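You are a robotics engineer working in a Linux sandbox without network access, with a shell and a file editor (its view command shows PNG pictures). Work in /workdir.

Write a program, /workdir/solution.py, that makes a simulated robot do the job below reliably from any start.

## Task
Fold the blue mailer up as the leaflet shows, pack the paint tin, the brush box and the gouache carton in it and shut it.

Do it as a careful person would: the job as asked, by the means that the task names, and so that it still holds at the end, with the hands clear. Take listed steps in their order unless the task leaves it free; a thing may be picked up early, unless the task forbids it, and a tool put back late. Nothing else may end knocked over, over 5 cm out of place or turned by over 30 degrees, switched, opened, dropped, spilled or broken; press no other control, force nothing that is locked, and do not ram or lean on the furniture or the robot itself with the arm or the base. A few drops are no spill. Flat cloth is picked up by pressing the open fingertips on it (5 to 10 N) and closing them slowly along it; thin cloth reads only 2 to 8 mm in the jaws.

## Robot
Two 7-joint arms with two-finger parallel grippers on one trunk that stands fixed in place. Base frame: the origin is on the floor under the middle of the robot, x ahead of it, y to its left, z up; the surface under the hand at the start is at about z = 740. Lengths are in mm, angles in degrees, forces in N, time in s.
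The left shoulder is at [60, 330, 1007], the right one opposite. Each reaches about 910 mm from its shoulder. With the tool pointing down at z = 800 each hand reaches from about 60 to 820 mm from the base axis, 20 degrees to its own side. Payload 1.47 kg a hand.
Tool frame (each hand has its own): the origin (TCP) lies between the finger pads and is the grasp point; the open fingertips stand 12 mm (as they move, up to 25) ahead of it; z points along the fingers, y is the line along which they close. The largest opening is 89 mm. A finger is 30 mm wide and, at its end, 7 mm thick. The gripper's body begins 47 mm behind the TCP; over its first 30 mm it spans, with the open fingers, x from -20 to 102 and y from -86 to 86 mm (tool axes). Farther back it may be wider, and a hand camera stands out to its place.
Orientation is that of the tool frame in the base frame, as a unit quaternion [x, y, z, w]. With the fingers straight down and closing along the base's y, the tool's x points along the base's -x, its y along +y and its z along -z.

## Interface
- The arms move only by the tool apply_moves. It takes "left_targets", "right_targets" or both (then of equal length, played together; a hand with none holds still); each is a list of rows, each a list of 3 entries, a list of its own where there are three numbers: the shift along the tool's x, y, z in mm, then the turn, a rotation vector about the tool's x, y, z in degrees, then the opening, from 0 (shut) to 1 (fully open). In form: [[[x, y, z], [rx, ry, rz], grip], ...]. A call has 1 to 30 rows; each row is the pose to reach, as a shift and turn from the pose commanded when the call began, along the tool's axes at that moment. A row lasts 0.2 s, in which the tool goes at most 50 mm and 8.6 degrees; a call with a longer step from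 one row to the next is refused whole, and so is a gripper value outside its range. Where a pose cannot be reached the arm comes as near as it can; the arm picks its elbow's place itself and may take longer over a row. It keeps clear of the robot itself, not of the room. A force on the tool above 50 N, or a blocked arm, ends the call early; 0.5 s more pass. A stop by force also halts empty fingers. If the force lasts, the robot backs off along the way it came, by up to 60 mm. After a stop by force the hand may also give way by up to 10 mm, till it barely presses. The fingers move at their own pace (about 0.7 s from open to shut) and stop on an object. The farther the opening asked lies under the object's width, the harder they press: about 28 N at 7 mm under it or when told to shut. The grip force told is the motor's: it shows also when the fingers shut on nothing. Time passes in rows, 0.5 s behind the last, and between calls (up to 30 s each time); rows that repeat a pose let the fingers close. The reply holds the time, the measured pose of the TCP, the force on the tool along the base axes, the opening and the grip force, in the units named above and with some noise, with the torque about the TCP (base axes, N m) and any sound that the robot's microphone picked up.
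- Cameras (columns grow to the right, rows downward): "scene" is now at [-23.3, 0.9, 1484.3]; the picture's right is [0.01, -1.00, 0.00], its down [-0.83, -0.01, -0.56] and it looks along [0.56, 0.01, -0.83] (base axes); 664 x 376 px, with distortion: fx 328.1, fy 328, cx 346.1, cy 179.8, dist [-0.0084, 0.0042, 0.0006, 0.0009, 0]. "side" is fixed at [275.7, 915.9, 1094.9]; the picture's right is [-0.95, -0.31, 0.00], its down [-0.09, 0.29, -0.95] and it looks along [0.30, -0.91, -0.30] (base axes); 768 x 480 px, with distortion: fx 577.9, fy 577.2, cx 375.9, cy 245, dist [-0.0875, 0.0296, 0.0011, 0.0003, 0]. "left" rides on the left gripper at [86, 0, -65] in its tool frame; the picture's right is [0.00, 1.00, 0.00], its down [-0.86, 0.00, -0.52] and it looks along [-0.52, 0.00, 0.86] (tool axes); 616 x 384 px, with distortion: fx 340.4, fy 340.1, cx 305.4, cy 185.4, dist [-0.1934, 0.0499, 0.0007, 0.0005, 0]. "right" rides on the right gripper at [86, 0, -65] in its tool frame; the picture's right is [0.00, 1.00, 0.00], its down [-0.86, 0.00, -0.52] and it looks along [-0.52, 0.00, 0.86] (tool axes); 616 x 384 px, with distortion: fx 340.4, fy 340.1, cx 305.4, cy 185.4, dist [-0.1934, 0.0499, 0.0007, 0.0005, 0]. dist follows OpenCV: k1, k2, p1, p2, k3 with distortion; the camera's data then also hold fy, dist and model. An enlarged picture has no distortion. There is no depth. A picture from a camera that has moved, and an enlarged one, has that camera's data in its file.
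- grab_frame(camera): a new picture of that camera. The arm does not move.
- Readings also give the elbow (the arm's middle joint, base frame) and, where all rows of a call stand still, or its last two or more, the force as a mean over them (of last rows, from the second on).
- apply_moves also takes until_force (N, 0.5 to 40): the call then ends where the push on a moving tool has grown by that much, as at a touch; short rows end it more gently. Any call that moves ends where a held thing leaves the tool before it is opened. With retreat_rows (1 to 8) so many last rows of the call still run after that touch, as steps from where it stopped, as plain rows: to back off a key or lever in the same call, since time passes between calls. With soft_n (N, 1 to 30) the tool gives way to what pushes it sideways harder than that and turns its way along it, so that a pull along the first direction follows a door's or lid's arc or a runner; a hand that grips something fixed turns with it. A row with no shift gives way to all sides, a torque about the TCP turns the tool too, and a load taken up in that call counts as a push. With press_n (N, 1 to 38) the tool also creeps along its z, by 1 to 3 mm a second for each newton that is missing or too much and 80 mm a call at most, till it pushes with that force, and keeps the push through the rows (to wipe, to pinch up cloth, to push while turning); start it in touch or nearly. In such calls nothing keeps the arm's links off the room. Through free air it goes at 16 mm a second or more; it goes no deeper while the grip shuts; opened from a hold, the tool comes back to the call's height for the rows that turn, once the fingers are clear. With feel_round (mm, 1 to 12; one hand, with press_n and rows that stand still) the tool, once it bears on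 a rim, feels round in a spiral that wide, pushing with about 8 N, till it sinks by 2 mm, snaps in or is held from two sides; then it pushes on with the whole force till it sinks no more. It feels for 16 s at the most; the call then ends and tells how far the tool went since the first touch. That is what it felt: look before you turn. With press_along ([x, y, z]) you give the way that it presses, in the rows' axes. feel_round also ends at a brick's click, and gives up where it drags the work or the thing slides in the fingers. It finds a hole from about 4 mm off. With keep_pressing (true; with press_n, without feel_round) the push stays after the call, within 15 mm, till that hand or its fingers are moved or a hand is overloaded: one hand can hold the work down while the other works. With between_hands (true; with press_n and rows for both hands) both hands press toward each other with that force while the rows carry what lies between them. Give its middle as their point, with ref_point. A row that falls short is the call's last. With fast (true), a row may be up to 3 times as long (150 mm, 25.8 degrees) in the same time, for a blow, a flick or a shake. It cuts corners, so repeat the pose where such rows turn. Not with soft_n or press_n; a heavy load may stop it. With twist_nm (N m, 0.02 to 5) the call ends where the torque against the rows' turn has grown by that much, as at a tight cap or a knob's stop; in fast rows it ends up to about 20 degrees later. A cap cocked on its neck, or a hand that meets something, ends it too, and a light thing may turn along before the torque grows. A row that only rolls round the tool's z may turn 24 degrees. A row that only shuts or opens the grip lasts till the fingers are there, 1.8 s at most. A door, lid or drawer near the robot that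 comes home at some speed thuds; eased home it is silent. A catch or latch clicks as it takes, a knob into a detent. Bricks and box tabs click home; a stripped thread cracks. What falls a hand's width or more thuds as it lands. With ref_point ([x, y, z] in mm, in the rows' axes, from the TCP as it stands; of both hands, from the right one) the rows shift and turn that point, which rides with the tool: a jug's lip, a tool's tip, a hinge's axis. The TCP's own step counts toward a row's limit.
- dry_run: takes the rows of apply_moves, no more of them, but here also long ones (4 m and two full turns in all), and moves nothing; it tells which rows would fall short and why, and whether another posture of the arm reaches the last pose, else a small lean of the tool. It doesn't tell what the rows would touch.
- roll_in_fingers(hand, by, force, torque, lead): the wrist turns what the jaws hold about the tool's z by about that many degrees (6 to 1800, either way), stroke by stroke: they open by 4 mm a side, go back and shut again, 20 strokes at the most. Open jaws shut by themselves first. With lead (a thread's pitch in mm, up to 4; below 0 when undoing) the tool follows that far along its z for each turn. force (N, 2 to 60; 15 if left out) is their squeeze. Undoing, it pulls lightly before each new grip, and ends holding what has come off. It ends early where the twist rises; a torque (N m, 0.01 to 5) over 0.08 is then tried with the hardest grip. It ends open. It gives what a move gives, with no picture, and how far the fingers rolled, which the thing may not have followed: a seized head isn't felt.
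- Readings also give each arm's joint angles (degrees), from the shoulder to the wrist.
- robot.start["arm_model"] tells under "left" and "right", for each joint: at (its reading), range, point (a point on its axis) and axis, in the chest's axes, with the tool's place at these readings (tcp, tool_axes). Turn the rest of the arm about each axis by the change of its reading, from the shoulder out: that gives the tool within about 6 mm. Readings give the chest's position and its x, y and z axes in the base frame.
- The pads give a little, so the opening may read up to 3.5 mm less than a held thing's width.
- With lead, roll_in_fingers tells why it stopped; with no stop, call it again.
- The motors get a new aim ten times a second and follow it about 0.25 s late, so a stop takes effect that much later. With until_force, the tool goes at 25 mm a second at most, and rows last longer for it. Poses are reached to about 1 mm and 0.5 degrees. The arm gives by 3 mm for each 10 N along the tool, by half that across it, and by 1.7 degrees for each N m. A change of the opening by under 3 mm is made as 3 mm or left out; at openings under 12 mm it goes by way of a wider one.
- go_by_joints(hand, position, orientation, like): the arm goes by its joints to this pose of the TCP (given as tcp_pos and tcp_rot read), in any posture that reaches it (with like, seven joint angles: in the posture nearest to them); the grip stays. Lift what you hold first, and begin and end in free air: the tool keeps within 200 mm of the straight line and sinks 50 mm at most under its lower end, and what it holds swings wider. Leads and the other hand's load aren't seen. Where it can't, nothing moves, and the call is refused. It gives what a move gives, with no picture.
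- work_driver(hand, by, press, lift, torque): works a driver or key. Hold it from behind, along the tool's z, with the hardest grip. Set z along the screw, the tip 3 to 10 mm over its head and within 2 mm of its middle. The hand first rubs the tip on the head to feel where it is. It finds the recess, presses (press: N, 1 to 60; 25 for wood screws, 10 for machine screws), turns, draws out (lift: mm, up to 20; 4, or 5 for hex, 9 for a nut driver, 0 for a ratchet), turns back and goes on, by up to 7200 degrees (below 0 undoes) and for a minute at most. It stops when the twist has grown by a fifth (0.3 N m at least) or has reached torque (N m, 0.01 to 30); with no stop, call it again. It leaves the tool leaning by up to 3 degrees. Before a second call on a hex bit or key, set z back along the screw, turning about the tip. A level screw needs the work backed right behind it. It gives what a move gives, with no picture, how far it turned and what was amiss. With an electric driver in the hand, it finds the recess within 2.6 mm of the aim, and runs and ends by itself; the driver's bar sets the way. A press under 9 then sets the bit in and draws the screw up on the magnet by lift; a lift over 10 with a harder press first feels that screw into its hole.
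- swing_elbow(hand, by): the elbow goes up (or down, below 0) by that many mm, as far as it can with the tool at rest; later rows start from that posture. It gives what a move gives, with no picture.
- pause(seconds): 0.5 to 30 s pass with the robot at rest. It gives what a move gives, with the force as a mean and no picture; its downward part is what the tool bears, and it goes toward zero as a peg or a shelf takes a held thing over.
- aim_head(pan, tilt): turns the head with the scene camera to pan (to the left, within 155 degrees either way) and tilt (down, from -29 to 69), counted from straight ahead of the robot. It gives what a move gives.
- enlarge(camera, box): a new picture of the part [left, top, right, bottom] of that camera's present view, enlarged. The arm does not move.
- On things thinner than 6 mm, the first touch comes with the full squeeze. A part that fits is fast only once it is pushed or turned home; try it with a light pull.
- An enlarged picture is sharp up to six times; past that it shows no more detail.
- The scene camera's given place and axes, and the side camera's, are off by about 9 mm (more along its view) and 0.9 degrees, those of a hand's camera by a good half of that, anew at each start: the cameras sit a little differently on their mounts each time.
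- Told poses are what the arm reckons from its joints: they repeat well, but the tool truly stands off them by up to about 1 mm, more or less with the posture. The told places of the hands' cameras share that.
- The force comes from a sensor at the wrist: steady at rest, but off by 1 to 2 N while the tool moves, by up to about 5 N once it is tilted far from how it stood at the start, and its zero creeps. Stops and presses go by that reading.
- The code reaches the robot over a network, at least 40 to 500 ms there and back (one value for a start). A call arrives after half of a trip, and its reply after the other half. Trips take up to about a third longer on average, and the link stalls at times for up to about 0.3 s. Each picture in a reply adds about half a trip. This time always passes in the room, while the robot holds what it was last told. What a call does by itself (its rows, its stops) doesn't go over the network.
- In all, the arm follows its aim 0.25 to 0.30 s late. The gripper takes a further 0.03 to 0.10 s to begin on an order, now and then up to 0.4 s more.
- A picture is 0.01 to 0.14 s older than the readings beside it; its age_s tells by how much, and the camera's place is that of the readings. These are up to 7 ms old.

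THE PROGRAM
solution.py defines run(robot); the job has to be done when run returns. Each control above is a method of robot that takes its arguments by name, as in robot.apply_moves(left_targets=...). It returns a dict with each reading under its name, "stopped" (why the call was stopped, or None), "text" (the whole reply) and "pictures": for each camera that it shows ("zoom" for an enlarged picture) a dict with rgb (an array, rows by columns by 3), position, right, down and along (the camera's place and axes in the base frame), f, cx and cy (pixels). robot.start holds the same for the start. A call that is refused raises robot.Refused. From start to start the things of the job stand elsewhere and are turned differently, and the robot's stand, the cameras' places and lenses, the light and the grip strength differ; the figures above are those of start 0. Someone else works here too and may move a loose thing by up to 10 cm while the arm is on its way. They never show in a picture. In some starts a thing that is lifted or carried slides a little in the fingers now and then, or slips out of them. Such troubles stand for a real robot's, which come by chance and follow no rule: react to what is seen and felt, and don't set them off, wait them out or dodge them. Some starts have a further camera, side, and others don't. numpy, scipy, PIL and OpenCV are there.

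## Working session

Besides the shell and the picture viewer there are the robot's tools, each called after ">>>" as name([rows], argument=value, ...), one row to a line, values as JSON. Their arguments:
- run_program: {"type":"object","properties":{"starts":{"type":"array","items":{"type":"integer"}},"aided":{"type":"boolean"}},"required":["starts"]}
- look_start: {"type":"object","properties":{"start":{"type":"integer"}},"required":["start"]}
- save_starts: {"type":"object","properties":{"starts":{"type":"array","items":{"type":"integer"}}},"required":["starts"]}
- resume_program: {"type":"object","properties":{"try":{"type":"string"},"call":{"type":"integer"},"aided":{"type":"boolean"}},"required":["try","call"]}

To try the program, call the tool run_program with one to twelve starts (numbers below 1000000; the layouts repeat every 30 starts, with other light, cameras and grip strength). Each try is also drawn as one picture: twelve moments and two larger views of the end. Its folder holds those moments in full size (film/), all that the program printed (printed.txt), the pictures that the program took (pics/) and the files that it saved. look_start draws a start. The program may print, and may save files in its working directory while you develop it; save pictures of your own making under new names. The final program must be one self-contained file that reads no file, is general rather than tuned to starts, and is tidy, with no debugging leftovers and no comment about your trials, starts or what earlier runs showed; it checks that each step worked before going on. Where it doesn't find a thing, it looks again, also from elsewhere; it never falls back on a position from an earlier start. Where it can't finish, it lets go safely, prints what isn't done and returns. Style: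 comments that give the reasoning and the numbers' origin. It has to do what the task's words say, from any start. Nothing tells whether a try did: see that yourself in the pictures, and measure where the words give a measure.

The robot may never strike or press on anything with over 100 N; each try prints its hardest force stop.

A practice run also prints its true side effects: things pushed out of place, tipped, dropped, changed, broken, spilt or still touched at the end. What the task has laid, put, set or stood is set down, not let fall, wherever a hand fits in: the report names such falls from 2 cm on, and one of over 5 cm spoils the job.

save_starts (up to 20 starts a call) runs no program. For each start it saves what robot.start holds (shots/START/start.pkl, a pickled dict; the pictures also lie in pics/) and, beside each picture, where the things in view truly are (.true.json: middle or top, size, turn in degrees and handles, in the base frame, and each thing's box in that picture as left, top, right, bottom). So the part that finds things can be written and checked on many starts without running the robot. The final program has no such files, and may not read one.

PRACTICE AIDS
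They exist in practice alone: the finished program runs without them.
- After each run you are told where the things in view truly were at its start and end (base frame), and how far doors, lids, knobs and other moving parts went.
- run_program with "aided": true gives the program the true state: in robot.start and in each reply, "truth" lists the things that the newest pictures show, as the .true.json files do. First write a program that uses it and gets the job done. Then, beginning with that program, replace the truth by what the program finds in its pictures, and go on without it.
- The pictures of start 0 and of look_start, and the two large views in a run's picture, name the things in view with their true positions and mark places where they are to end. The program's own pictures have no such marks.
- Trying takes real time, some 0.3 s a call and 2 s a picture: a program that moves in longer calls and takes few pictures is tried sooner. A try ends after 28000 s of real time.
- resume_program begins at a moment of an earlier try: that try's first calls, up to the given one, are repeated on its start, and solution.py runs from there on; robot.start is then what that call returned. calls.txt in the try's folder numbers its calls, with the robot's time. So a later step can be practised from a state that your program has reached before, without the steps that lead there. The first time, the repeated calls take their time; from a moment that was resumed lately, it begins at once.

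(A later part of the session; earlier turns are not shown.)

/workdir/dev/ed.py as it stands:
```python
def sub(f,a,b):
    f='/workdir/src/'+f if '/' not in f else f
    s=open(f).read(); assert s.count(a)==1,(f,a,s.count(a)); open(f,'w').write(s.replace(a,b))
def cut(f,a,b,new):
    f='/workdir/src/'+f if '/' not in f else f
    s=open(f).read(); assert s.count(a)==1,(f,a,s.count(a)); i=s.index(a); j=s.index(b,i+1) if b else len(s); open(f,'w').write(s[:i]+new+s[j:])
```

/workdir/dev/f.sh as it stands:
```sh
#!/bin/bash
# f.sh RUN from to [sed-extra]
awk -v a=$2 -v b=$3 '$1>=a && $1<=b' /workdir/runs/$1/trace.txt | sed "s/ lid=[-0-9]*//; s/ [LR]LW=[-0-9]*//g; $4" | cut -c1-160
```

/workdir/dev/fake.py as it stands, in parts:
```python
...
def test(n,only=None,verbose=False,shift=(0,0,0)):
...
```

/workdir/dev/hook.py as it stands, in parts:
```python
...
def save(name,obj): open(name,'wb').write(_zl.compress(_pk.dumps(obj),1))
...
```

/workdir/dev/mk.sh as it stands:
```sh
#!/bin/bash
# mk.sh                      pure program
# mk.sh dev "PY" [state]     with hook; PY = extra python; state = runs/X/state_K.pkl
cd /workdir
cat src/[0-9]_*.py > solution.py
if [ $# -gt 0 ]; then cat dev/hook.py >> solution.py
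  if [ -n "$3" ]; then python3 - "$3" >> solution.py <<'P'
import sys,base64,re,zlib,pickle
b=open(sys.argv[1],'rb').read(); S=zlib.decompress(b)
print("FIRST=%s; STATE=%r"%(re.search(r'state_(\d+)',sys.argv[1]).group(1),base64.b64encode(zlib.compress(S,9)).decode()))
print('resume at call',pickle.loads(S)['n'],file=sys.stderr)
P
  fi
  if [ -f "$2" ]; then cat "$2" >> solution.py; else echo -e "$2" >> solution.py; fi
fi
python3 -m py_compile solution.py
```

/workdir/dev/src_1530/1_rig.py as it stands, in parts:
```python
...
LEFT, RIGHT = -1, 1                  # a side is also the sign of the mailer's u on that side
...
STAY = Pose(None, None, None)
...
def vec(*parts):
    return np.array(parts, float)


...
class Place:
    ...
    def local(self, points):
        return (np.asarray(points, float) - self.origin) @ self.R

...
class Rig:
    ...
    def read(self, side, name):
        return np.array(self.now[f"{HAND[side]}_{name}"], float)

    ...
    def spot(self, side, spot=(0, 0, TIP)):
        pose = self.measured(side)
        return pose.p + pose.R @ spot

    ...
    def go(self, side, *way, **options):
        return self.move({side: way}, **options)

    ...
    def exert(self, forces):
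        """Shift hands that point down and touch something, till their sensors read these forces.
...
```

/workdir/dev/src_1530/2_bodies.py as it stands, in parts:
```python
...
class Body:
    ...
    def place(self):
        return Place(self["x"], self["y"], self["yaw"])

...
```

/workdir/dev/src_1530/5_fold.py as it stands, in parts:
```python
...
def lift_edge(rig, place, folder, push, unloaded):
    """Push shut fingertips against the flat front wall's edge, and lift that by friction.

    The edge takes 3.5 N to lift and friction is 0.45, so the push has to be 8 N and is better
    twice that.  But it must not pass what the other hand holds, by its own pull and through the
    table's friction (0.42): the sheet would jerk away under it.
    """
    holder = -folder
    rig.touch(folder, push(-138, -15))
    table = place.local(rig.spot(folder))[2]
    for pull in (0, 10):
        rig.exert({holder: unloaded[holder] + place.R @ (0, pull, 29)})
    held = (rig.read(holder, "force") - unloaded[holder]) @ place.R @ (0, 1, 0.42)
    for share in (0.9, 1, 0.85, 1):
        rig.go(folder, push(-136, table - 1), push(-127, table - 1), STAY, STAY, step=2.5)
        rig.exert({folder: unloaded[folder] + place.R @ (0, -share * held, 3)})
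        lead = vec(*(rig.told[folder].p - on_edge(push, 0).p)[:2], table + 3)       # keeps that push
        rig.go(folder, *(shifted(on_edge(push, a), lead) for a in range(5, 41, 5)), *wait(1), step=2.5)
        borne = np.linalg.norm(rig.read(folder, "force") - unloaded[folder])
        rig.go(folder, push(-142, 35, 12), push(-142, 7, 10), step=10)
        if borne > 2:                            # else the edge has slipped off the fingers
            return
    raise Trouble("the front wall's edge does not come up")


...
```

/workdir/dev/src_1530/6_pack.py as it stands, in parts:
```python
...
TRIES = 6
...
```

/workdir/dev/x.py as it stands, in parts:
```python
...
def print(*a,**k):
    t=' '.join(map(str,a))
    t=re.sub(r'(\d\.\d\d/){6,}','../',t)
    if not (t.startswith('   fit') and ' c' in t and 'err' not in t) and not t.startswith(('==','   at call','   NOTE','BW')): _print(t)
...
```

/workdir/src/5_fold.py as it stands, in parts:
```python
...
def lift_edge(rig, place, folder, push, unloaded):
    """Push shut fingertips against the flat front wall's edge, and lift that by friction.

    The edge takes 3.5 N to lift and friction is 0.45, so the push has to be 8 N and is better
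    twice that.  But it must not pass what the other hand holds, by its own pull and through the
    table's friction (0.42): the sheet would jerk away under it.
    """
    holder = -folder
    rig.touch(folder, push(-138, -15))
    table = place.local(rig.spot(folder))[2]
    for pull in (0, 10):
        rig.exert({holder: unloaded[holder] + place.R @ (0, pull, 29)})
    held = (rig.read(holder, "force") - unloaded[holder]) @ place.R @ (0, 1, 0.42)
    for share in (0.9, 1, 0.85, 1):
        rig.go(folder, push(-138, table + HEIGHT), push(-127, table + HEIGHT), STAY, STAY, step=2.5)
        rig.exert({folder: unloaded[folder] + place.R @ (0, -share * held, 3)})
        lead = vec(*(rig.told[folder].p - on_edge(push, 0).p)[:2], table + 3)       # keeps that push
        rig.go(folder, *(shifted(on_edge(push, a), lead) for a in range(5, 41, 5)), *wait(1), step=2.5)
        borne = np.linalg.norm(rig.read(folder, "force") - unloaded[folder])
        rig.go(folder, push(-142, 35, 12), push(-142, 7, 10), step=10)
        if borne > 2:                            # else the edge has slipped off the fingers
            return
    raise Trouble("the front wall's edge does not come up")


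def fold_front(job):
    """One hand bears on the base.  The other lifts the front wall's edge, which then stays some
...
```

```bash
cd /workdir; python3 - <<'P'
exec(open('dev/ed.py').read())
sub('5_fold.py','''        rig.go(folder, push(-138, table + HEIGHT), push(-127, table + HEIGHT), STAY, STAY, step=2.5)''','''        rig.go(folder, push(-136, table - 1), push(-127, table - 1), STAY, STAY, step=2.5)''')
P
dev/f.sh 106_start101 75 147 | cut -c1-110 | awk 'NR<26 || NR>44'; python3 - <<'P'
from PIL import Image
im=Image.open('/workdir/start0/pics/000_left.png'); print(im.size)
im.resize((1232,768),Image.LANCZOS).save('/workdir/view/m.png')
P
```

```text
75 apply 153s |l -45,-144,0 F0,0,0 g0 |r -51,35,5 F3,-1,7 g0 | FW=6 @0,-1,1 -0
76 apply 155s |l -45,-144,1 F0,0,0 g0 |r -52,35,4 F4,-1,12 g0 | FW=6 @0,-1,1 -0
77 apply 156s |l -45,-145,1 F0,-0,0 g0 |r -52,35,4 F6,-1,17 g0 | FW=6 @0,-1,1 -0
78 apply 158s |l -45,-144,1 F0,0,0 g0 |r -52,35,4 F2,-0,19 g0 | FW=6 @0,-1,1 -0
79 apply 159s |l -45,-145,1 F0,0,0 g0 |r -52,35,4 F2,-1,22 g0 | FW=6 @0,-1,1 -0
80 apply 160s |l -45,-145,1 F0,0,0 g0 |r -52,35,4 F2,-1,24 g0 | FW=6 @0,-1,1 -0
81 apply 162s |l -45,-144,1 F0,0,-0 g0 |r -52,35,4 F2,5,24 g0 | FW=6 @0,-1,1 -0
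82 apply 164s |l -45,-144,1 F0,0,0 g0 |r -52,35,4 F-0,7,22 g0 | FW=6 @0,-1,1 -0
83 apply 165s |l -45,-144,1 F0,0,0 g0 |r -52,35,4 F1,7,23 g0 | FW=6 @0,-1,1 -0
84 apply 167s |l -44,-144,0 F-4,-21,11 g0 |r -52,35,4 F1,7,23 g0 | FW=5 @0,-1,1 -0
85 apply 168s |l -44,-144,0 F1,-11,4 g0 |r -52,35,4 F1,7,23 g0 | FW=5 @0,-1,1 -0
86 apply 170s |l -45,-144,0 F-1,-17,6 g0 |r -52,35,4 F1,7,23 g0 | FW=5 @0,-1,1 -0
87 apply 171s |l -44,-144,0 F-1,-13,2 g0 |r -52,35,4 F1,7,23 g0 | FW=5 @0,-1,1 -0
88 apply 178s |l -46,-120,46 F0,0,-0 g0 |r -52,35,4 F1,7,23 g0 | FW=5 @0,-1,1 -0
89 apply 180s |l -44,-149,5 F0,0,-0 g0 |r -52,35,4 F2,7,23 g0 | FW=5 @0,-1,1 -0
90 apply 183s |l -44,-143,0 F-3,-21,11 g0 |r -52,35,4 F1,7,22 g0 | FW=5 @0,-1,1 -0
91 apply 184s |l -44,-143,0 F0,-14,5 g0 |r -52,35,4 F1,7,23 g0 | FW=5 @0,-1,1 -0
92 apply 186s |l -44,-143,0 F-1,-16,3 g0 |r -52,35,4 F1,7,23 g0 | FW=5 @0,-1,1 -0
93 apply 192s |l -46,-120,46 F1,0,-1 g0 |r -52,35,4 F1,7,23 g0 | FW=5 @0,-1,1 -0
94 apply 194s |l -44,-149,5 F0,0,-0 g0 |r -52,35,4 F1,7,23 g0 | FW=5 @0,-1,1 -0
95 apply 197s |l -44,-143,0 F-3,-21,12 g0 |r -52,35,4 F1,7,23 g0 | FW=4 @0,-1,1 -0
96 apply 199s |l -44,-143,0 F2,-10,4 g0 |r -52,35,4 F1,7,23 g0 | FW=5 @0,-1,1 -0
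97 apply 200s |l -44,-143,0 F-1,-15,5 g0 |r -52,35,4 F1,7,23 g0 | FW=5 @0,-1,1 -0
98 apply 206s |l -45,-120,46 F1,0,0 g0 |r -52,34,4 F1,6,23 g0 | FW=6 @0,-1,1 -0
99 apply 208s |l -44,-148,6 F1,0,0 g0 |r -52,34,4 F1,6,23 g0 | FW=6 @0,-1,1 -0
121 apply 255s |l 49,31,5 F1,0,1 g0 |r 45,-144,7 F0,0,-0 g0 | FW=6 @1,-1,1 -0
122 apply 258s |l 49,31,5 F1,1,1 g0 |r 45,-144,1 F0,-0,0 g0 | FW=4 @1,-1,1 -0
123 apply 259s |l 49,31,4 F1,-4,13 g0 |r 45,-144,1 F0,0,0 g0 | FW=4 @1,-1,1 -0
124 apply 261s |l 49,31,4 F1,-5,24 g0 |r 45,-145,1 F0,-0,0 g0 | FW=4 @1,-1,1 -0
125 apply 262s |l 49,31,3 F1,1,24 g0 |r 45,-145,1 F0,-0,0 g0 | FW=4 @1,-1,1 -0
126 apply 264s |l 49,31,3 F1,-0,27 g0 |r 45,-145,1 F0,-0,0 g0 | FW=4 @1,-1,1 -0
127 apply 265s |l 49,31,3 F0,0,29 g0 |r 45,-144,1 F0,-0,0 g0 | FW=4 @1,-1,1 -0
128 apply 267s |l 49,31,3 F1,11,26 g0 |r 45,-144,1 F0,-0,0 g0 | FW=4 @1,-1,1 -0
129 apply 268s |l 49,30,3 F1,10,29 g0 |r 45,-144,1 F0,-0,0 g0 | FW=4 @1,-1,1 -0
130 apply 270s |l 49,30,3 F0,10,28 g0 |r 45,-139,1 F-0,-6,1 g0 | FW=4 @1,-1,1 -0
131 apply 272s |l 49,30,3 F1,10,28 g0 |r 45,-139,2 F-0,-12,2 g0 | FW=5 @1,-1,1 -0
132 apply 273s |l 49,30,3 F1,10,28 g0 |r 45,-139,1 F-1,-16,2 g0 | FW=5 @1,-1,1 -0
133 apply 275s |l 49,30,3 F1,10,28 g0 |r 45,-139,1 F-0,-18,2 g0 | FW=4 @1,-1,1 -0
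134 apply 281s |l 49,30,3 F0,10,28 g0 |r 45,-112,48 F2,-7,2 g0 | FW=51 @1,-1,1 -0
135 apply 282s |l 49,30,3 F0,10,28 g0 |r 45,-112,48 F2,-7,2 g0 | FW=51 @1,-1,1 -0
136 apply 285s |l 49,30,3 F1,9,29 g0 |r 45,-148,6 F0,-0,0 g0 | FW=24 @1,-1,1 -0
137 apply 286s |l 49,30,3 F0,6,24 g0 |r 45,-148,6 F0,-0,-0 g0 | FW=24 @1,-1,1 -0
138 apply 288s |l 49,30,4 F1,7,20 g0 |r 45,-148,6 F0,-0,-0 g0 | FW=24 @1,-1,1 -0
139 apply 289s |l 49,30,4 F0,5,18 g0 |r 45,-148,6 F0,-0,-0 g0 | FW=24 @1,-1,1 -0
140 apply 296s |l 49,30,4 F0,4,18 g0 |r 45,-54,53 F0,-3,-1 g0 | FW=107 @1,-1,1 -0
141 apply 298s |l 49,30,4 F0,4,18 g0 |r 45,-54,53 F0,-3,-0 g0 | FW=107 @1,-1,1 -0
142 apply 299s |l 49,30,4 F-0,4,18 g0 |r 46,-136,55 F0,0,-0 g0 | FW=59 @1,-1,1 -0
143 apply 300s |l 49,30,73 F1,0,1 g0 |r 45,-136,55 F0,0,-0 g0 | FW=59 @2,-2,1 -0
144 go_by 303s |r 45,-136,55 F0,0,-0 g0 | FW=59 @2,-2,1 -0
145 apply 304s |r 46,-142,104 F0,0,-1 g0 | FW=59 @2,-2,1 -0
146 go_by 307s | FW=59 @2,-2,1 -0
(616, 384)
```

View /workdir/view/m.png

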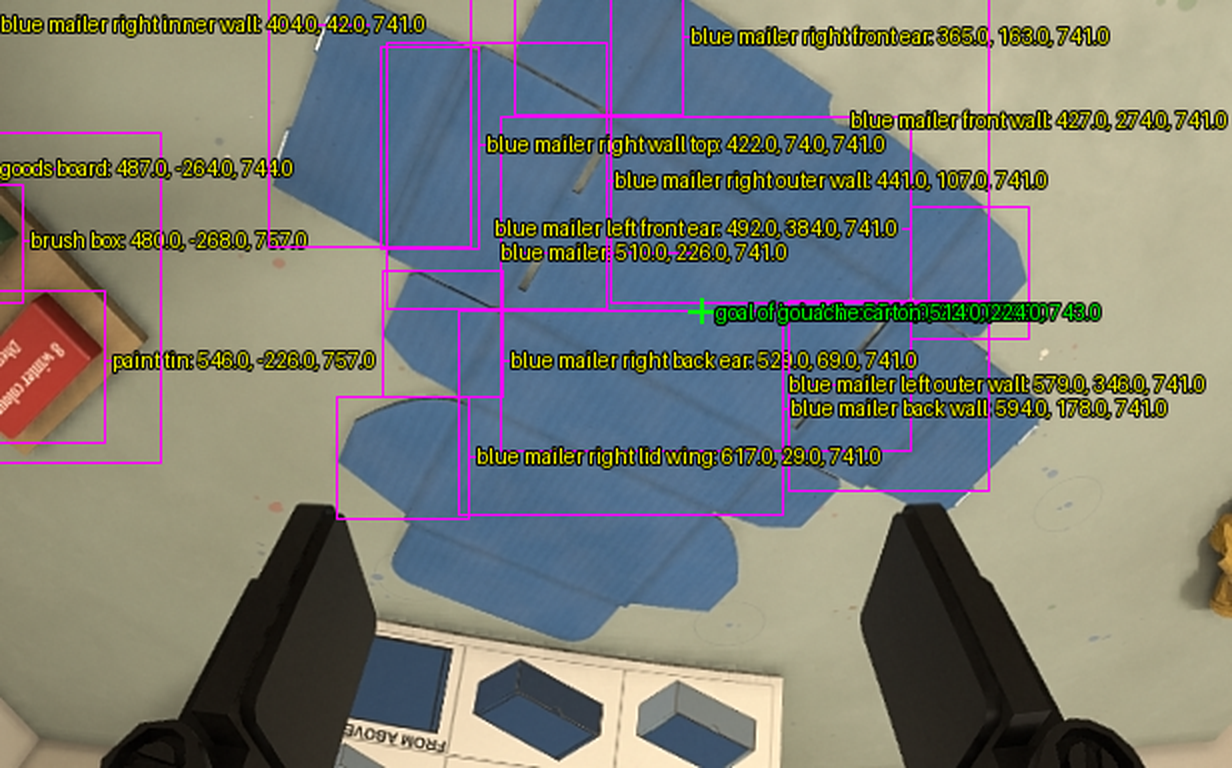

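```bash
cd /workdir; python3 - <<'P'
exec(open('dev/ed.py').read())
cut('5_fold.py','''    for share in (0.9, 1, 0.85, 1):''','''        lead = vec(''','''    for lift, share in enumerate((0.9, 1, 0.85, 1)):
        rig.go(folder, push(-136, table - 1), push(-127, table - 1), STAY, STAY, step=2.5)
        down = 3                                 # the tips are rounded: off the table, they climb the card
        if lift % 2 and place.local(rig.spot(folder))[1] < -141:
            # Met so early, the edge stands some mm up, at a step in the finger's back: go higher.
            rig.go(folder, push(-138, table), push(-138, table + 4), push(-127, table + 4), STAY, STAY, step=2.5)
            down = 0
        rig.exert({folder: unloaded[folder] + place.R @ (0, -share * held, down)})
''')
P
cat > /tmp/x.py <<'P'
VERB=0; LAST=2; TRIES=1
STEPS=[STEPS[0],('x',lambda job:(setattr(job,'lifter',RIGHT),fold_front(job)))]
P
dev/mk.sh dev /tmp/x.py runs/106_start101/state_1.pkl; sed -n 60,68p runs/106_start101/calls.txt | cut -c1-120
```

```text
60 121.7 s apply_moves
61 123.2 s apply_moves
62 124.3 s apply_moves
63 128.2 s go_by_joints
64 131.7 s go_by_joints
65 131.9 s enlarge
66 133.2 s apply_moves
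67 139.1 s go_by_joints
68 140.2 s apply_movesresume at call 17
```

>>> resume_program(try="106_start101", call=64, aided=true)

```text
start 101: the program ran to its end; ended at 221 s after 42 calls; force stops 0; side effects: none; picture: runs/108_start101/film.png
truly, at the start (base frame, mm): blue mailer middle [474.0, 235.0, 741.0], turned -126.0 degrees; paint tin middle [574.0, -245.0, 757.0], turned -123.0 degrees; blue mailer inside top [477.0, 232.0, 743.0], turned -126.0 degrees; brush box middle [509.0, -203.0, 757.0], turned -123.0 degrees; gouache carton middle [453.0, -166.0, 757.0], turned -123.0 degrees; blue mailer left back ear middle [625.0, 283.0, 741.0], turned to 0.0 degrees (shut 90.0, open 0.0); blue mailer back wall middle [552.0, 179.0, 741.0], turned to -0.0 degrees (shut 90.0, open 0.0); blue mailer left lid wing middle [698.0, 219.0, 741.0], turned to 0.0 degrees (shut 90.0, open 0.0); blue mailer lid middle [629.0, 124.0, 741.0], turned to 0.0 degrees (shut 90.0, open 0.0); blue mailer left outer wall middle [554.0, 347.0, 741.0], turned to 0.0 degrees (shut 90.0, open 0.0); blue mailer left wall top middle [577.0, 378.0, 741.0], turned to 0.0 degrees (shut 90.0, open 0.0); blue mailer left inner wall middle [598.0, 408.0, 741.0], turned to 0.0 degrees (shut 90.0, open 0.0); goods board middle [516.0, -207.0, 744.0], turned -123.0 degrees; blue mailer tuck flap middle [703.0, 71.0, 741.0], turned to -0.0 degrees (shut 90.0, open 0.0); blue mailer right back ear middle [477.0, 76.0, 741.0], turned to 0.0 degrees (shut 90.0, open 0.0); blue mailer left front ear middle [471.0, 393.0, 741.0], turned to -0.0 degrees (shut 90.0, open 0.0)
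truly, at the end (base frame, mm): blue mailer middle [463.0, 231.0, 742.0], turned -125.0 degrees; paint tin middle [574.0, -245.0, 757.0], turned -123.0 degrees; blue mailer inside top [466.0, 229.0, 743.0], turned -125.0 degrees; brush box middle [509.0, -203.0, 757.0], turned -123.0 degrees; gouache carton middle [453.0, -166.0, 757.0], turned -123.0 degrees; blue mailer left front ear middle [470.0, 381.0, 770.0], turned to -0.0 degrees (shut 90.0, open 0.0); blue mailer front wall middle [397.0, 276.0, 771.0], turned to 58.7 degrees (shut 90.0, open 0.0); goods board middle [516.0, -207.0, 744.0], turned -123.0 degrees; blue mailer left wall top middle [562.0, 376.0, 742.0], turned to -0.0 degrees (shut 90.0, open 0.0); blue mailer left inner wall middle [584.0, 407.0, 742.0], turned to -0.0 degrees (shut 90.0, open 0.0); blue mailer left outer wall middle [541.0, 345.0, 742.0], turned to 0.0 degrees (shut 90.0, open 0.0); blue mailer left back ear middle [613.0, 283.0, 742.0], turned to 0.0 degrees (shut 90.0, open 0.0); blue mailer right front ear middle [325.0, 171.0, 770.0], turned to -0.0 degrees (shut 90.0, open 0.0)
truly, parts that move: blue mailer left back ear turns from 90 (shut) to 0 (open) degrees: 0 at the start, 0 to 0 on the way, 0 at the end; blue mailer back wall turns from 90 (shut) to 0 (open) degrees: -0 at the start, -0 to -0 on the way, 0 at the end; blue mailer left lid wing turns from 90 (shut) to 0 (open) degrees: 0 at the start, 0 to 0.1 on the way, 0.1 at the end; blue mailer lid turns from 90 (shut) to 0 (open) degrees: 0 at the start, 0 to 0 on the way, 0 at the end; blue mailer left outer wall turns from 90 (shut) to 0 (open) degrees: 0 at the start, 0 to 0.1 on the way, 0 at the end; blue mailer left wall top turns from 90 (shut)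 to 0 (open) degrees: 0 at the start, 0 to 0 on the way, -0 at the end; blue mailer left inner wall turns from 90 (shut) to 0 (open) degrees: 0 at the start, 0 to 0 on the way, -0 at the end; blue mailer tuck flap turns from 90 (shut) to 0 (open) degrees: -0 at the start, -0 to -0 on the way, -0 at the end
The mailer is folded, packed and shut.
FW=59
```

```bash
cd /workdir; dev/f.sh 108_start101 35 60 | cut -c1-110
```

```text
35 apply 164s |l -44,-144,1 F0,0,0 g0 |r -52,35,4 F2,6,24 g0 | FW=6 @0,-1,1 -0
36 apply 165s |l -44,-144,0 F1,0,-0 g0 |r -52,35,4 F-0,8,22 g0 | FW=6 @0,-1,1 -0
37 apply 166s |l -44,-144,1 F0,0,0 g0 |r -52,35,4 F3,7,24 g0 | FW=6 @0,-1,1 -0
38 apply 168s |l -44,-144,1 F0,0,-0 g0 |r -52,35,4 F1,8,23 g0 | FW=6 @0,-1,1 -0
39 apply 170s |l -45,-144,0 F-3,-21,11 g0 |r -52,35,4 F1,8,23 g0 | FW=5 @0,-1,1 -0
40 apply 172s |l -45,-144,0 F3,-12,5 g0 |r -52,35,4 F1,8,23 g0 | FW=5 @0,-1,1 -0
41 apply 173s |l -44,-143,0 F-2,-15,5 g0 |r -52,35,4 F1,8,23 g0 | FW=5 @0,-1,1 -0
42 apply 179s |l -45,-120,45 F0,0,-0 g0 |r -52,35,4 F2,8,23 g0 | FW=5 @0,-1,1 -0
43 apply 182s |l -45,-149,6 F0,-0,-0 g0 |r -52,35,4 F2,7,23 g0 | FW=5 @0,-1,1 -0
44 apply 184s |l -45,-138,0 F-2,-12,7 g0 |r -52,35,4 F1,8,23 g0 | FW=4 @0,-1,1 -0
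45 apply 186s |l -45,-138,1 F-1,-16,8 g0 |r -52,35,4 F1,8,23 g0 | FW=4 @0,-1,1 -0
46 apply 187s |l -45,-138,1 F-0,-17,6 g0 |r -52,35,4 F1,8,23 g0 | FW=4 @0,-1,1 -0
47 apply 194s |l -45,-116,43 F2,-2,-3 g0 |r -52,35,4 F1,8,23 g0 | FW=45 @0,-1,1 -0
48 apply 196s |l -45,-149,6 F1,0,-0 g0 |r -52,34,4 F1,7,23 g0 | FW=19 @0,-1,1 -0
49 apply 197s |l -44,-149,6 F1,0,-0 g0 |r -52,34,4 F-1,5,20 g0 | FW=19 @0,-1,1 -0
50 apply 198s |l -44,-149,6 F1,0,-0 g0 |r -52,34,4 F1,5,20 g0 | FW=19 @0,-1,1 -0
51 apply 200s |l -44,-149,6 F1,0,0 g0 |r -52,34,4 F1,4,20 g0 | FW=19 @0,-1,1 -0
52 apply 207s |l -45,-55,52 F1,-3,-1 g0 |r -52,34,4 F1,4,20 g0 | FW=106 @0,-1,1 -0
53 apply 208s |l -45,-55,52 F1,-2,-1 g0 |r -52,34,4 F1,4,20 g0 | FW=106 @0,-1,1 -0
54 apply 210s |l -45,-136,56 F0,0,-0 g0 |r -52,34,4 F1,4,20 g0 | FW=59 @0,-1,1 -0
55 apply 212s |l -46,-136,55 F1,0,-0 g0 |r -49,36,72 F1,-1,0 g0 | FW=59 @2,-2,2 -0
56 go_by 215s |l -45,-136,55 F1,0,0 g0 | FW=59 @2,-2,2 -0
57 apply 217s |l -45,-142,106 F1,0,0 g0 | FW=59 @2,-2,2 -0
58 go_by 220s | FW=59 @2,-2,2 -0
```

```bash
cd /workdir; sed -i 's/if lift % 2 and place.local/if place.local/' solution.py; grep -n "if place.local(rig.spot(folder))" solution.py
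```

```text
1472:        if place.local(rig.spot(folder))[1] < -141:
```

>>> resume_program(try="106_start101", call=64, aided=true)

```text
start 101: the program ran to its end; ended at 205 s after 35 calls; force stops 0; side effects: none; picture: runs/109_start101/film.png
truly, at the start (base frame, mm): blue mailer middle [474.0, 235.0, 741.0], turned -126.0 degrees; paint tin middle [574.0, -245.0, 757.0], turned -123.0 degrees; blue mailer inside top [477.0, 232.0, 743.0], turned -126.0 degrees; brush box middle [509.0, -203.0, 757.0], turned -123.0 degrees; gouache carton middle [453.0, -166.0, 757.0], turned -123.0 degrees; blue mailer left back ear middle [625.0, 283.0, 741.0], turned to 0.0 degrees (shut 90.0, open 0.0); blue mailer back wall middle [552.0, 179.0, 741.0], turned to -0.0 degrees (shut 90.0, open 0.0); blue mailer left lid wing middle [698.0, 219.0, 741.0], turned to 0.0 degrees (shut 90.0, open 0.0); blue mailer lid middle [629.0, 124.0, 741.0], turned to 0.0 degrees (shut 90.0, open 0.0); blue mailer left outer wall middle [554.0, 347.0, 741.0], turned to 0.0 degrees (shut 90.0, open 0.0); blue mailer left wall top middle [577.0, 378.0, 741.0], turned to 0.0 degrees (shut 90.0, open 0.0); blue mailer left inner wall middle [598.0, 408.0, 741.0], turned to 0.0 degrees (shut 90.0, open 0.0); goods board middle [516.0, -207.0, 744.0], turned -123.0 degrees; blue mailer tuck flap middle [703.0, 71.0, 741.0], turned to -0.0 degrees (shut 90.0, open 0.0); blue mailer right back ear middle [477.0, 76.0, 741.0], turned to 0.0 degrees (shut 90.0, open 0.0); blue mailer left front ear middle [471.0, 393.0, 741.0], turned to -0.0 degrees (shut 90.0, open 0.0)
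truly, at the end (base frame, mm): blue mailer middle [462.0, 230.0, 741.0], turned -125.0 degrees; paint tin middle [574.0, -245.0, 757.0], turned -123.0 degrees; blue mailer inside top [465.0, 228.0, 743.0], turned -125.0 degrees; brush box middle [509.0, -203.0, 757.0], turned -123.0 degrees; gouache carton middle [453.0, -166.0, 757.0], turned -123.0 degrees; blue mailer left front ear middle [469.0, 380.0, 770.0], turned to -0.0 degrees (shut 90.0, open 0.0); blue mailer front wall middle [396.0, 276.0, 771.0], turned to 58.4 degrees (shut 90.0, open 0.0); goods board middle [516.0, -207.0, 744.0], turned -123.0 degrees; blue mailer left wall top middle [562.0, 375.0, 742.0], turned to -0.0 degrees (shut 90.0, open 0.0); blue mailer left inner wall middle [583.0, 406.0, 742.0], turned to -0.0 degrees (shut 90.0, open 0.0); blue mailer left outer wall middle [540.0, 344.0, 742.0], turned to 0.1 degrees (shut 90.0, open 0.0); blue mailer left back ear middle [612.0, 282.0, 742.0], turned to 0.0 degrees (shut 90.0, open 0.0); blue mailer right front ear middle [325.0, 170.0, 770.0], turned to -0.0 degrees (shut 90.0, open 0.0)
truly, parts that move: blue mailer left back ear turns from 90 (shut) to 0 (open) degrees: 0 at the start, 0 to 0 on the way, 0 at the end; blue mailer back wall turns from 90 (shut) to 0 (open) degrees: -0 at the start, -0 to -0 on the way, 0 at the end; blue mailer left lid wing turns from 90 (shut) to 0 (open) degrees: 0 at the start, 0 to 0 on the way, 0 at the end; blue mailer lid turns from 90 (shut) to 0 (open) degrees: 0 at the start, 0 to 0 on the way, -0 at the end; blue mailer left outer wall turns from 90 (shut) to 0 (open) degrees: 0 at the start, 0 to 0.1 on the way, 0.1 at the end; blue mailer left wall top turns from 90 (shut) to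 0 (open) degrees: 0 at the start, 0 to 0 on the way, -0 at the end; blue mailer left inner wall turns from 90 (shut) to 0 (open) degrees: 0 at the start, 0 to 0 on the way, -0 at the end; blue mailer tuck flap turns from 90 (shut) to 0 (open) degrees: -0 at the start, -0 to -0 on the way, -0 at the end
The mailer is folded, packed and shut.
FW=58
```

```bash
cd /workdir; dev/f.sh 109_start101 37 60 | cut -c1-110
```

```text
37 apply 166s |l -44,-144,1 F1,0,0 g0 |r -52,35,4 F2,8,23 g0 | FW=6 @0,-1,1 -0
38 apply 168s |l -45,-144,0 F-3,-21,11 g0 |r -52,35,4 F1,8,23 g0 | FW=5 @0,-1,1 -0
39 apply 171s |l -45,-137,4 F-2,-7,0 g0 |r -52,35,4 F2,8,23 g0 | FW=5 @0,-1,1 -0
40 apply 173s |l -45,-136,2 F-1,-16,2 g0 |r -52,35,4 F2,8,23 g0 | FW=3 @0,-1,1 -0
41 apply 179s |l -44,-115,44 F1,-5,-1 g0 |r -52,35,4 F2,8,23 g0 | FW=46 @0,-1,1 -0
42 apply 181s |l -45,-149,6 F0,1,-0 g0 |r -52,35,4 F2,7,23 g0 | FW=20 @0,-1,1 -0
43 apply 183s |l -45,-149,6 F0,0,-0 g0 |r -52,35,4 F-2,6,20 g0 | FW=20 @0,-1,1 -0
44 apply 184s |l -45,-149,6 F0,0,-0 g0 |r -52,35,4 F1,4,20 g0 | FW=20 @0,-1,1 -0
45 apply 191s |l -45,-55,52 F1,-3,-1 g0 |r -52,35,4 F1,4,20 g0 | FW=105 @0,-1,1 -0
46 apply 193s |l -45,-55,52 F1,-2,-1 g0 |r -52,35,4 F1,4,20 g0 | FW=105 @0,-1,1 -0
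47 apply 194s |l -45,-137,55 F0,0,-0 g0 |r -52,35,4 F1,4,20 g0 | FW=58 @0,-1,1 -0
48 apply 196s |l -45,-137,55 F0,0,0 g0 |r -50,35,73 F1,-1,0 g0 | FW=58 @3,-2,1 -0
49 go_by 200s |l -45,-137,55 F1,0,0 g0 | FW=58 @3,-2,1 -0
50 apply 201s |l -45,-142,105 F1,-0,-0 g0 | FW=58 @3,-2,1 -0
51 go_by 205s | FW=58 @3,-2,1 -0
```

```bash
cd /workdir; export OMP_NUM_THREADS=1; cat > /tmp/f2.py <<'P'
import sys
args=sys.argv[1:]; sys.argv=['x','a','b']; __name__='x'
exec(open('/workdir/dev/fake.py').read())
_s=share_front
def share_front(job):
    r=_s(job); print('   share',round(r[0],1),r[1:2],r[2].args[1:] if len(r)>1 else '',r[3].args[2:] if len(r)>1 else '',end=''); return r
for n in args: test(int(n),only=2)
P
(python3 /tmp/f2.py $(seq 0 14) > /tmp/a.txt 2>&1 &  python3 /tmp/f2.py $(seq 15 29) > /tmp/b.txt 2>&1; wait); cat /tmp/a.txt /tmp/b.txt; dev/mk.sh; python3 -m pyflakes solution.py 2>&1 | head; awk 'length>119' solution.py | wc -l; cp -r src dev/src_1705
```

```text
   share 13.3 (1,) (45, -1) (-45, 25, -1)0 | t=72 cpu=5 | 
   share 13.0 (-1,) (-45, -1) (0, 15, 1)1 | t=73 cpu=5 | 
   share 18.1 (1,) (-45, -1) (-45, 25, -1)2 | t=71 cpu=5 | 
   share 18.3 (1,) (45, 1) (-90, 25, -1)3 | t=78 cpu=8 | 
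   share 16.9 (1,) (45, -1) (-90, 25, -1)4 | t=75 cpu=8 | 
   share 18.3 (1,) (45, 1) (-90, 25, -1)5 | t=76 cpu=9 | 
   share 18.3 (1,) (-45, -1) (-45, 25, -1)6 | t=73 cpu=5 | 
   share 18.3 (1,) (45, -1) (-90, 25, -1)7 | t=74 cpu=8 | 
   share 13.3 (1,) (45, -1) (-45, 25, -1)8 | t=72 cpu=6 | 
   share 19.0 (1,) (45, 1) (0, 15, 1)9 | t=80 cpu=8 | 
   share 19.0 (1,) (45, 1) (0, 15, 1)10 | t=81 cpu=9 | 
   share 11.4 (-1,) (-45, -1) (90, 25, 1)11 | t=78 cpu=6 | 
   share 12.3 (1,) (45, -1) (-45, 25, -1)12 | t=71 cpu=6 | 
   share 19.0 (1,) (45, 1) (0, 15, -1)13 | t=73 cpu=8 | 
   share 5.3 (-1,) (-45, -1) (90, 25, 1)   share 13.1 (-1,) (-45, -1) (90, 25, 1)14 | t=101 cpu=8 | 
   share 18.4 (1,) (45, -1) (0, 15, 1)15 | t=76 cpu=4 | 
   share 15.1 (-1,) (-45, -1) (0, 15, 1)16 | t=74 cpu=5 | 
   share 4.0 (1,) (45, 1) (0, 15, 1)   share 4.0 (1,) (45, 1) (0, 15, 1)17 | t=81 cpu=7 | 
   share 18.7 (1,) (-45, -1) (0, 15, 1)18 | t=78 cpu=4 | 
   share 18.3 (1,) (45, -1) (-90, 25, -1)19 | t=72 cpu=7 | 
   share 9.0 (1,) (-45, -1) (0, 15, 1)20 | t=76 cpu=5 | 
   share 17.9 (1,) (45, -1) (0, 15, 1)21 | t=76 cpu=4 | 
   share 11.7 (-1,) (45, 1) (90, 25, 1)22 | t=72 cpu=6 | 
   share -65.5 (-1,) (-45, 1) (90, 8, 1)   share 18.2 (1,) (45, -1) (-45, 25, -1)23 | t=96 cpu=8 | 
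   share -10.5 (-1,) (45, 1) (90, 8, 1)   share 18.3 (1,) (-45, -1) (-45, 25, -1)24 | t=97 cpu=8 |  | ding up the front wall: {jnt: 5}
   share 14.6 (1,) (45, -1) (-45, 25, -1)25 | t=71 cpu=4 | 
   share -30.5 (-1,) (45, 1) (90, 8, 1)   share 18.3 (1,) (-45, -1) (-45, 25, -1)26 | t=101 cpu=7 |  | ding up the front wall: {jnt: 2}
   share 18.3 (1,) (45, -1) (-45, 25, -1)27 | t=71 cpu=6 | 
   share -30.5 (-1,) (-45, 1) (90, 8, 1)   share 13.2 (1,) (-45, -1) (-45, 25, -1)28 | t=96 cpu=9 | 
   share 19.0 (1,) (45, 1) (0, 15, 1)29 | t=81 cpu=6 | 
python3.13: No module named pyflakes
0
```

```bash
cd /workdir; ls shots | sort -n | tr '\n' ' '; ls runs | sed 's/.*start//' | sort -nu | tr '\n' ' '; echo; grep -c "hook\|truth\|pickle" solution.py; tail -3 solution.py; md5sum solution.py
```

```text
0 1 2 3 4 5 6 7 8 9 10 11 12 13 14 15 16 17 18 19 20 21 22 23 24 25 26 27 28 29 0 1 2 3 4 5 6 7 8 9 10 11 12 13 14 15 16 17 18 19 20 21 22 23 24 25 26 36 41 43 46 48 49 50 55 56 57 58 59 60 61 62 63 64 65 66 67 68 69 70 71 72 73 74 75 76 77 78 79 80 81 82 83 84 85 86 87 88 89 90 91 92 93 94 95 96 97 98 99 100 101 102 104 
0
            print("Not done: " + ", ".join(name for name, _ in STEPS[number:]) + ".")
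            return
    print("The mailer is folded, packed and shut.")
142845cad45a7807e34448c3e318913d  solution.py
```

>>> run_program(starts=[134,135,136,137,138,139,140,141,142,143,144,145])

```text
start 134: the program ran to its end; ended at 798 s after 383 calls; force stops 0; side effects: none; picture: runs/110_start134/film.png
truly, at the start (base frame, mm): blue mailer middle [429.0, 302.0, 741.0], turned -121.0 degrees; paint tin middle [449.0, -116.0, 757.0], turned -79.0 degrees; blue mailer inside top [433.0, 300.0, 743.0], turned -121.0 degrees; brush box middle [373.0, -131.0, 757.0], turned -79.0 degrees; gouache carton middle [307.0, -144.0, 757.0], turned -79.0 degrees; blue mailer back wall middle [512.0, 252.0, 741.0], turned to -0.0 degrees (shut 90.0, open 0.0); goods board middle [381.0, -130.0, 744.0], turned -79.0 degrees; blue mailer right back ear middle [444.0, 144.0, 741.0], turned to 0.0 degrees (shut 90.0, open 0.0); blue mailer right outer wall middle [358.0, 184.0, 741.0], turned to 0.0 degrees (shut 90.0, open 0.0); blue mailer front wall middle [348.0, 351.0, 741.0], turned to 0.0 degrees (shut 90.0, open 0.0); blue mailer left back ear middle [577.0, 362.0, 741.0], turned to 0.0 degrees (shut 90.0, open 0.0); blue mailer lid middle [592.0, 203.0, 741.0], turned to 0.0 degrees (shut 90.0, open 0.0); blue mailer left outer wall middle [501.0, 420.0, 741.0], turned to 0.0 degrees (shut 90.0, open 0.0); blue mailer right wall top middle [338.0, 151.0, 741.0], turned to 0.0 degrees (shut 90.0, open 0.0); blue mailer right front ear middle [282.0, 242.0, 741.0], turned to -0.0 degrees (shut 90.0, open 0.0); blue mailer right lid wing middle [532.0, 102.0, 741.0], turned to 0.0 degrees (shut 90.0, open 0.0)
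truly, at the end (base frame, mm): blue mailer middle [453.0, 139.0, 741.0], turned -94.0 degrees; paint tin middle [451.0, 139.0, 751.0], turned -95.0 degrees; blue mailer inside top [457.0, 139.0, 743.0], turned -94.0 degrees; brush box middle [451.0, 140.0, 767.0], turned -95.0 degrees; gouache carton middle [451.0, 140.0, 783.0], turned -95.0 degrees; blue mailer left wall top middle [461.0, 239.0, 810.0], turned to 92.6 degrees (shut 90.0, open 0.0); goods board middle [381.0, -130.0, 744.0], turned -79.0 degrees; blue mailer left front ear middle [426.0, 242.0, 775.0], turned to 89.5 degrees (shut 90.0, open 0.0); blue mailer left outer wall middle [461.0, 242.0, 776.0], turned to 89.6 degrees (shut 90.0, open 0.0); blue mailer left lid wing middle [461.0, 231.0, 782.0], turned to 89.3 degrees (shut 90.0, open 0.0); blue mailer left inner wall middle [460.0, 235.0, 776.0], turned to 86.8 degrees (shut 90.0, open 0.0); blue mailer left back ear middle [494.0, 236.0, 774.0], turned to 89.6 degrees (shut 90.0, open 0.0); blue mailer lid middle [453.0, 139.0, 808.0], turned to 91.1 degrees (shut 90.0, open 0.0); blue mailer right wall top middle [445.0, 39.0, 811.0], turned to 86.2 degrees (shut 90.0, open 0.0); blue mailer front wall middle [391.0, 144.0, 776.0], turned to 89.3 degrees (shut 90.0, open 0.0); blue mailer tuck flap middle [394.0, 144.0, 775.0], turned to 88.5 degrees (shut 90.0, open 0.0)
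truly, parts that move: blue mailer back wall turns from 90 (shut) to 0 (open) degrees: -0 at the start, -0 to 91.1 on the way, 91.1 at the end; blue mailer right back ear turns from 90 (shut) to 0 (open) degrees: 0 at the start, -10.5 to 138.8 on the way, 89.6 at the end; blue mailer right outer wall turns from 90 (shut) to 0 (open) degrees: 0 at the start, 0 to 90.4 on the way, 89.6 at the end; blue mailer front wall turns from 90 (shut) to 0 (open) degrees: 0 at the start, 0 to 105 on the way, 89.3 at the end; blue mailer left back ear turns from 90 (shut) to 0 (open) degrees: 0 at the start, -25.4 to 139 on the way, 89.6 at the end; blue mailer lid turns from 90 (shut) to 0 (open) degrees: 0 at the start, -93.4 to 91.1 on the way, 91.1 at the end; blue mailer left outer wall turns from 90 (shut) to 0 (open) degrees: 0 at the start, -0.2 to 90.1 on the way, 89.6 at the end; blue mailer right wall top turns from 90 (shut) to 0 (open) degrees: 0 at the start, -0.1 to 89.4 on the way, 86.2 at the end
The mailer is folded, packed and shut.

start 135: the program ran to its end; ended at 779 s after 362 calls; force stops 0; side effects: none; picture: runs/110_start135/film.png
truly, at the start (base frame, mm): blue mailer middle [387.0, 173.0, 741.0], turned -83.0 degrees; paint tin middle [404.0, -252.0, 757.0], turned 25.0 degrees; blue mailer inside top [391.0, 174.0, 743.0], turned -83.0 degrees; brush box middle [437.0, -322.0, 757.0], turned 25.0 degrees; gouache carton middle [465.0, -383.0, 757.0], turned 25.0 degrees; goods board middle [433.0, -315.0, 744.0], turned 25.0 degrees; blue mailer right outer wall middle [404.0, 36.0, 741.0], turned to 0.0 degrees (shut 90.0, open 0.0); blue mailer right front ear middle [309.0, 35.0, 741.0], turned to -0.0 degrees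 (shut 90.0, open 0.0); blue mailer right wall top middle [409.0, -1.0, 741.0], turned to 0.0 degrees (shut 90.0, open 0.0); blue mailer right inner wall middle [413.0, -38.0, 741.0], turned to 0.0 degrees (shut 90.0, open 0.0); blue mailer front wall middle [292.0, 162.0, 741.0], turned to 0.0 degrees (shut 90.0, open 0.0); blue mailer right back ear middle [497.0, 58.0, 741.0], turned to 0.0 degrees (shut 90.0, open 0.0); blue mailer back wall middle [483.0, 185.0, 741.0], turned to -0.0 degrees (shut 90.0, open 0.0); blue mailer right lid wing middle [591.0, 80.0, 741.0], turned to 0.0 degrees (shut 90.0, open 0.0); blue mailer left outer wall middle [370.0, 310.0, 741.0], turned to 0.0 degrees (shut 90.0, open 0.0); blue mailer lid middle [576.0, 197.0, 741.0], turned to -0.0 degrees (shut 90.0, open 0.0)
truly, at the end (base frame, mm): blue mailer middle [441.0, 140.0, 741.0], turned -93.0 degrees; paint tin middle [441.0, 141.0, 751.0], turned 87.0 degrees; blue mailer inside top [445.0, 140.0, 743.0], turned -93.0 degrees; brush box middle [441.0, 142.0, 767.0], turned 87.0 degrees; gouache carton middle [441.0, 143.0, 783.0], turned 87.0 degrees; goods board middle [433.0, -315.0, 744.0], turned 25.0 degrees; blue mailer left wall top middle [446.0, 240.0, 810.0], turned to 93.3 degrees (shut 90.0, open 0.0); blue mailer left front ear middle [412.0, 242.0, 775.0], turned to 89.5 degrees (shut 90.0, open 0.0); blue mailer left outer wall middle [447.0, 244.0, 776.0], turned to 89.6 degrees (shut 90.0, open 0.0); blue mailer left lid wing middle [447.0, 233.0, 782.0], turned to 89.2 degrees (shut 90.0, open 0.0); blue mailer left inner wall middle [446.0, 237.0, 776.0], turned to 86.1 degrees (shut 90.0, open 0.0); blue mailer left back ear middle [480.0, 238.0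, 774.0], turned to 89.6 degrees (shut 90.0, open 0.0); blue mailer lid middle [441.0, 140.0, 808.0], turned to 91.1 degrees (shut 90.0, open 0.0); blue mailer right wall top middle [435.0, 40.0, 811.0], turned to 88.9 degrees (shut 90.0, open 0.0); blue mailer front wall middle [379.0, 144.0, 776.0], turned to 89.2 degrees (shut 90.0, open 0.0); blue mailer tuck flap middle [382.0, 144.0, 775.0], turned to 88.5 degrees (shut 90.0, open 0.0)
truly, parts that move: blue mailer right outer wall turns from 90 (shut) to 0 (open) degrees: 0 at the start, 0 to 90.3 on the way, 89.6 at the end; blue mailer right front ear turns from 90 (shut) to 0 (open) degrees: -0 at the start, -0.2 to 140.9 on the way, 89.5 at the end; blue mailer right wall top turns from 90 (shut) to 0 (open) degrees: 0 at the start, 0 to 91.2 on the way, 88.9 at the end; blue mailer right inner wall turns from 90 (shut) to 0 (open) degrees: 0 at the start, 0 to 112.2 on the way, 90.5 at the end; blue mailer front wall turns from 90 (shut) to 0 (open) degrees: 0 at the start, 0 to 103.2 on the way, 89.2 at the end; blue mailer right back ear turns from 90 (shut) to 0 (open) degrees: 0 at the start, -28.2 to 137.4 on the way, 89.5 at the end; blue mailer back wall turns from 90 (shut) to 0 (open) degrees: -0 at the start, -0 to 103.8 on the way, 91.1 at the end; blue mailer right lid wing turns from 90 (shut) to 0 (open) degrees: 0 at the start, 0 to 172 on the way, 89.2 at the end
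The mailer is folded, packed and shut.

start 136: the program ran to its end; ended at 833 s after 408 calls; force stops 0; side effects: none; picture: runs/110_start136/film.png
truly, at the start (base frame, mm): blue mailer middle [452.0, 117.0, 741.0], turned -150.0 degrees; paint tin middle [398.0, -225.0, 757.0], turned 7.0 degrees; blue mailer inside top [454.0, 113.0, 743.0], turned -150.0 degrees; brush box middle [407.0, -302.0, 757.0], turned 7.0 degrees; gouache carton middle [415.0, -369.0, 757.0], turned 7.0 degrees; goods board middle [406.0, -294.0, 744.0], turned 7.0 degrees; blue mailer back wall middle [500.0, 33.0, 741.0], turned to -0.0 degrees (shut 90.0, open 0.0); blue mailer front wall middle [405.0, 200.0, 741.0], turned to 0.0 degrees (shut 90.0, open 0.0); blue mailer right outer wall middle [332.0, 48.0, 741.0], turned to 0.0 degrees (shut 90.0, open 0.0); blue mailer right back ear middle [388.0, -29.0, 741.0], turned to 0.0 degrees (shut 90.0, open 0.0); blue mailer left outer wall middle [572.0, 185.0, 741.0], turned to 0.0 degrees (shut 90.0, open 0.0); blue mailer left back ear middle [610.0, 97.0, 741.0], turned to 0.0 degrees (shut 90.0, open 0.0); blue mailer right front ear middle [295.0, 136.0, 741.0], turned to -0.0 degrees (shut 90.0, open 0.0); blue mailer right wall top middle [299.0, 30.0, 741.0], turned to 0.0 degrees (shut 90.0, open 0.0); blue mailer lid middle [546.0, -49.0, 741.0], turned to 0.0 degrees (shut 90.0, open 0.0); blue mailer left front ear middle [516.0, 262.0, 741.0], turned to -0.0 degrees (shut 90.0, open 0.0)
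truly, at the end (base frame, mm): blue mailer middle [452.0, 137.0, 741.0], turned -93.0 degrees; paint tin middle [452.0, 134.0, 751.0], turned 87.0 degrees; blue mailer inside top [456.0, 137.0, 743.0], turned -93.0 degrees; brush box middle [452.0, 140.0, 767.0], turned 87.0 degrees; gouache carton middle [452.0, 138.0, 783.0], turned 87.0 degrees; goods board middle [406.0, -294.0, 744.0], turned 7.0 degrees; blue mailer left wall top middle [458.0, 237.0, 810.0], turned to 92.9 degrees (shut 90.0, open 0.0); blue mailer left front ear middle [423.0, 239.0, 775.0], turned to 89.5 degrees (shut 90.0, open 0.0); blue mailer left outer wall middle [458.0, 241.0, 776.0], turned to 89.6 degrees (shut 90.0, open 0.0); blue mailer left lid wing middle [458.0, 229.0, 782.0], turned to 89.2 degrees (shut 90.0, open 0.0); blue mailer left inner wall middle [457.0, 234.0, 776.0], turned to 86.4 degrees (shut 90.0, open 0.0); blue mailer left back ear middle [491.0, 235.0, 774.0], turned to 89.6 degrees (shut 90.0, open 0.0); blue mailer lid middle [453.0, 137.0, 808.0], turned to 91.1 degrees (shut 90.0, open 0.0); blue mailer right wall top middle [447.0, 37.0, 811.0], turned to 87.1 degrees (shut 90.0, open 0.0); blue mailer front wall middle [390.0, 141.0, 776.0], turned to 89.3 degrees (shut 90.0, open 0.0); blue mailer tuck flap middle [393.0, 140.0, 775.0], turned to 88.5 degrees (shut 90.0, open 0.0)
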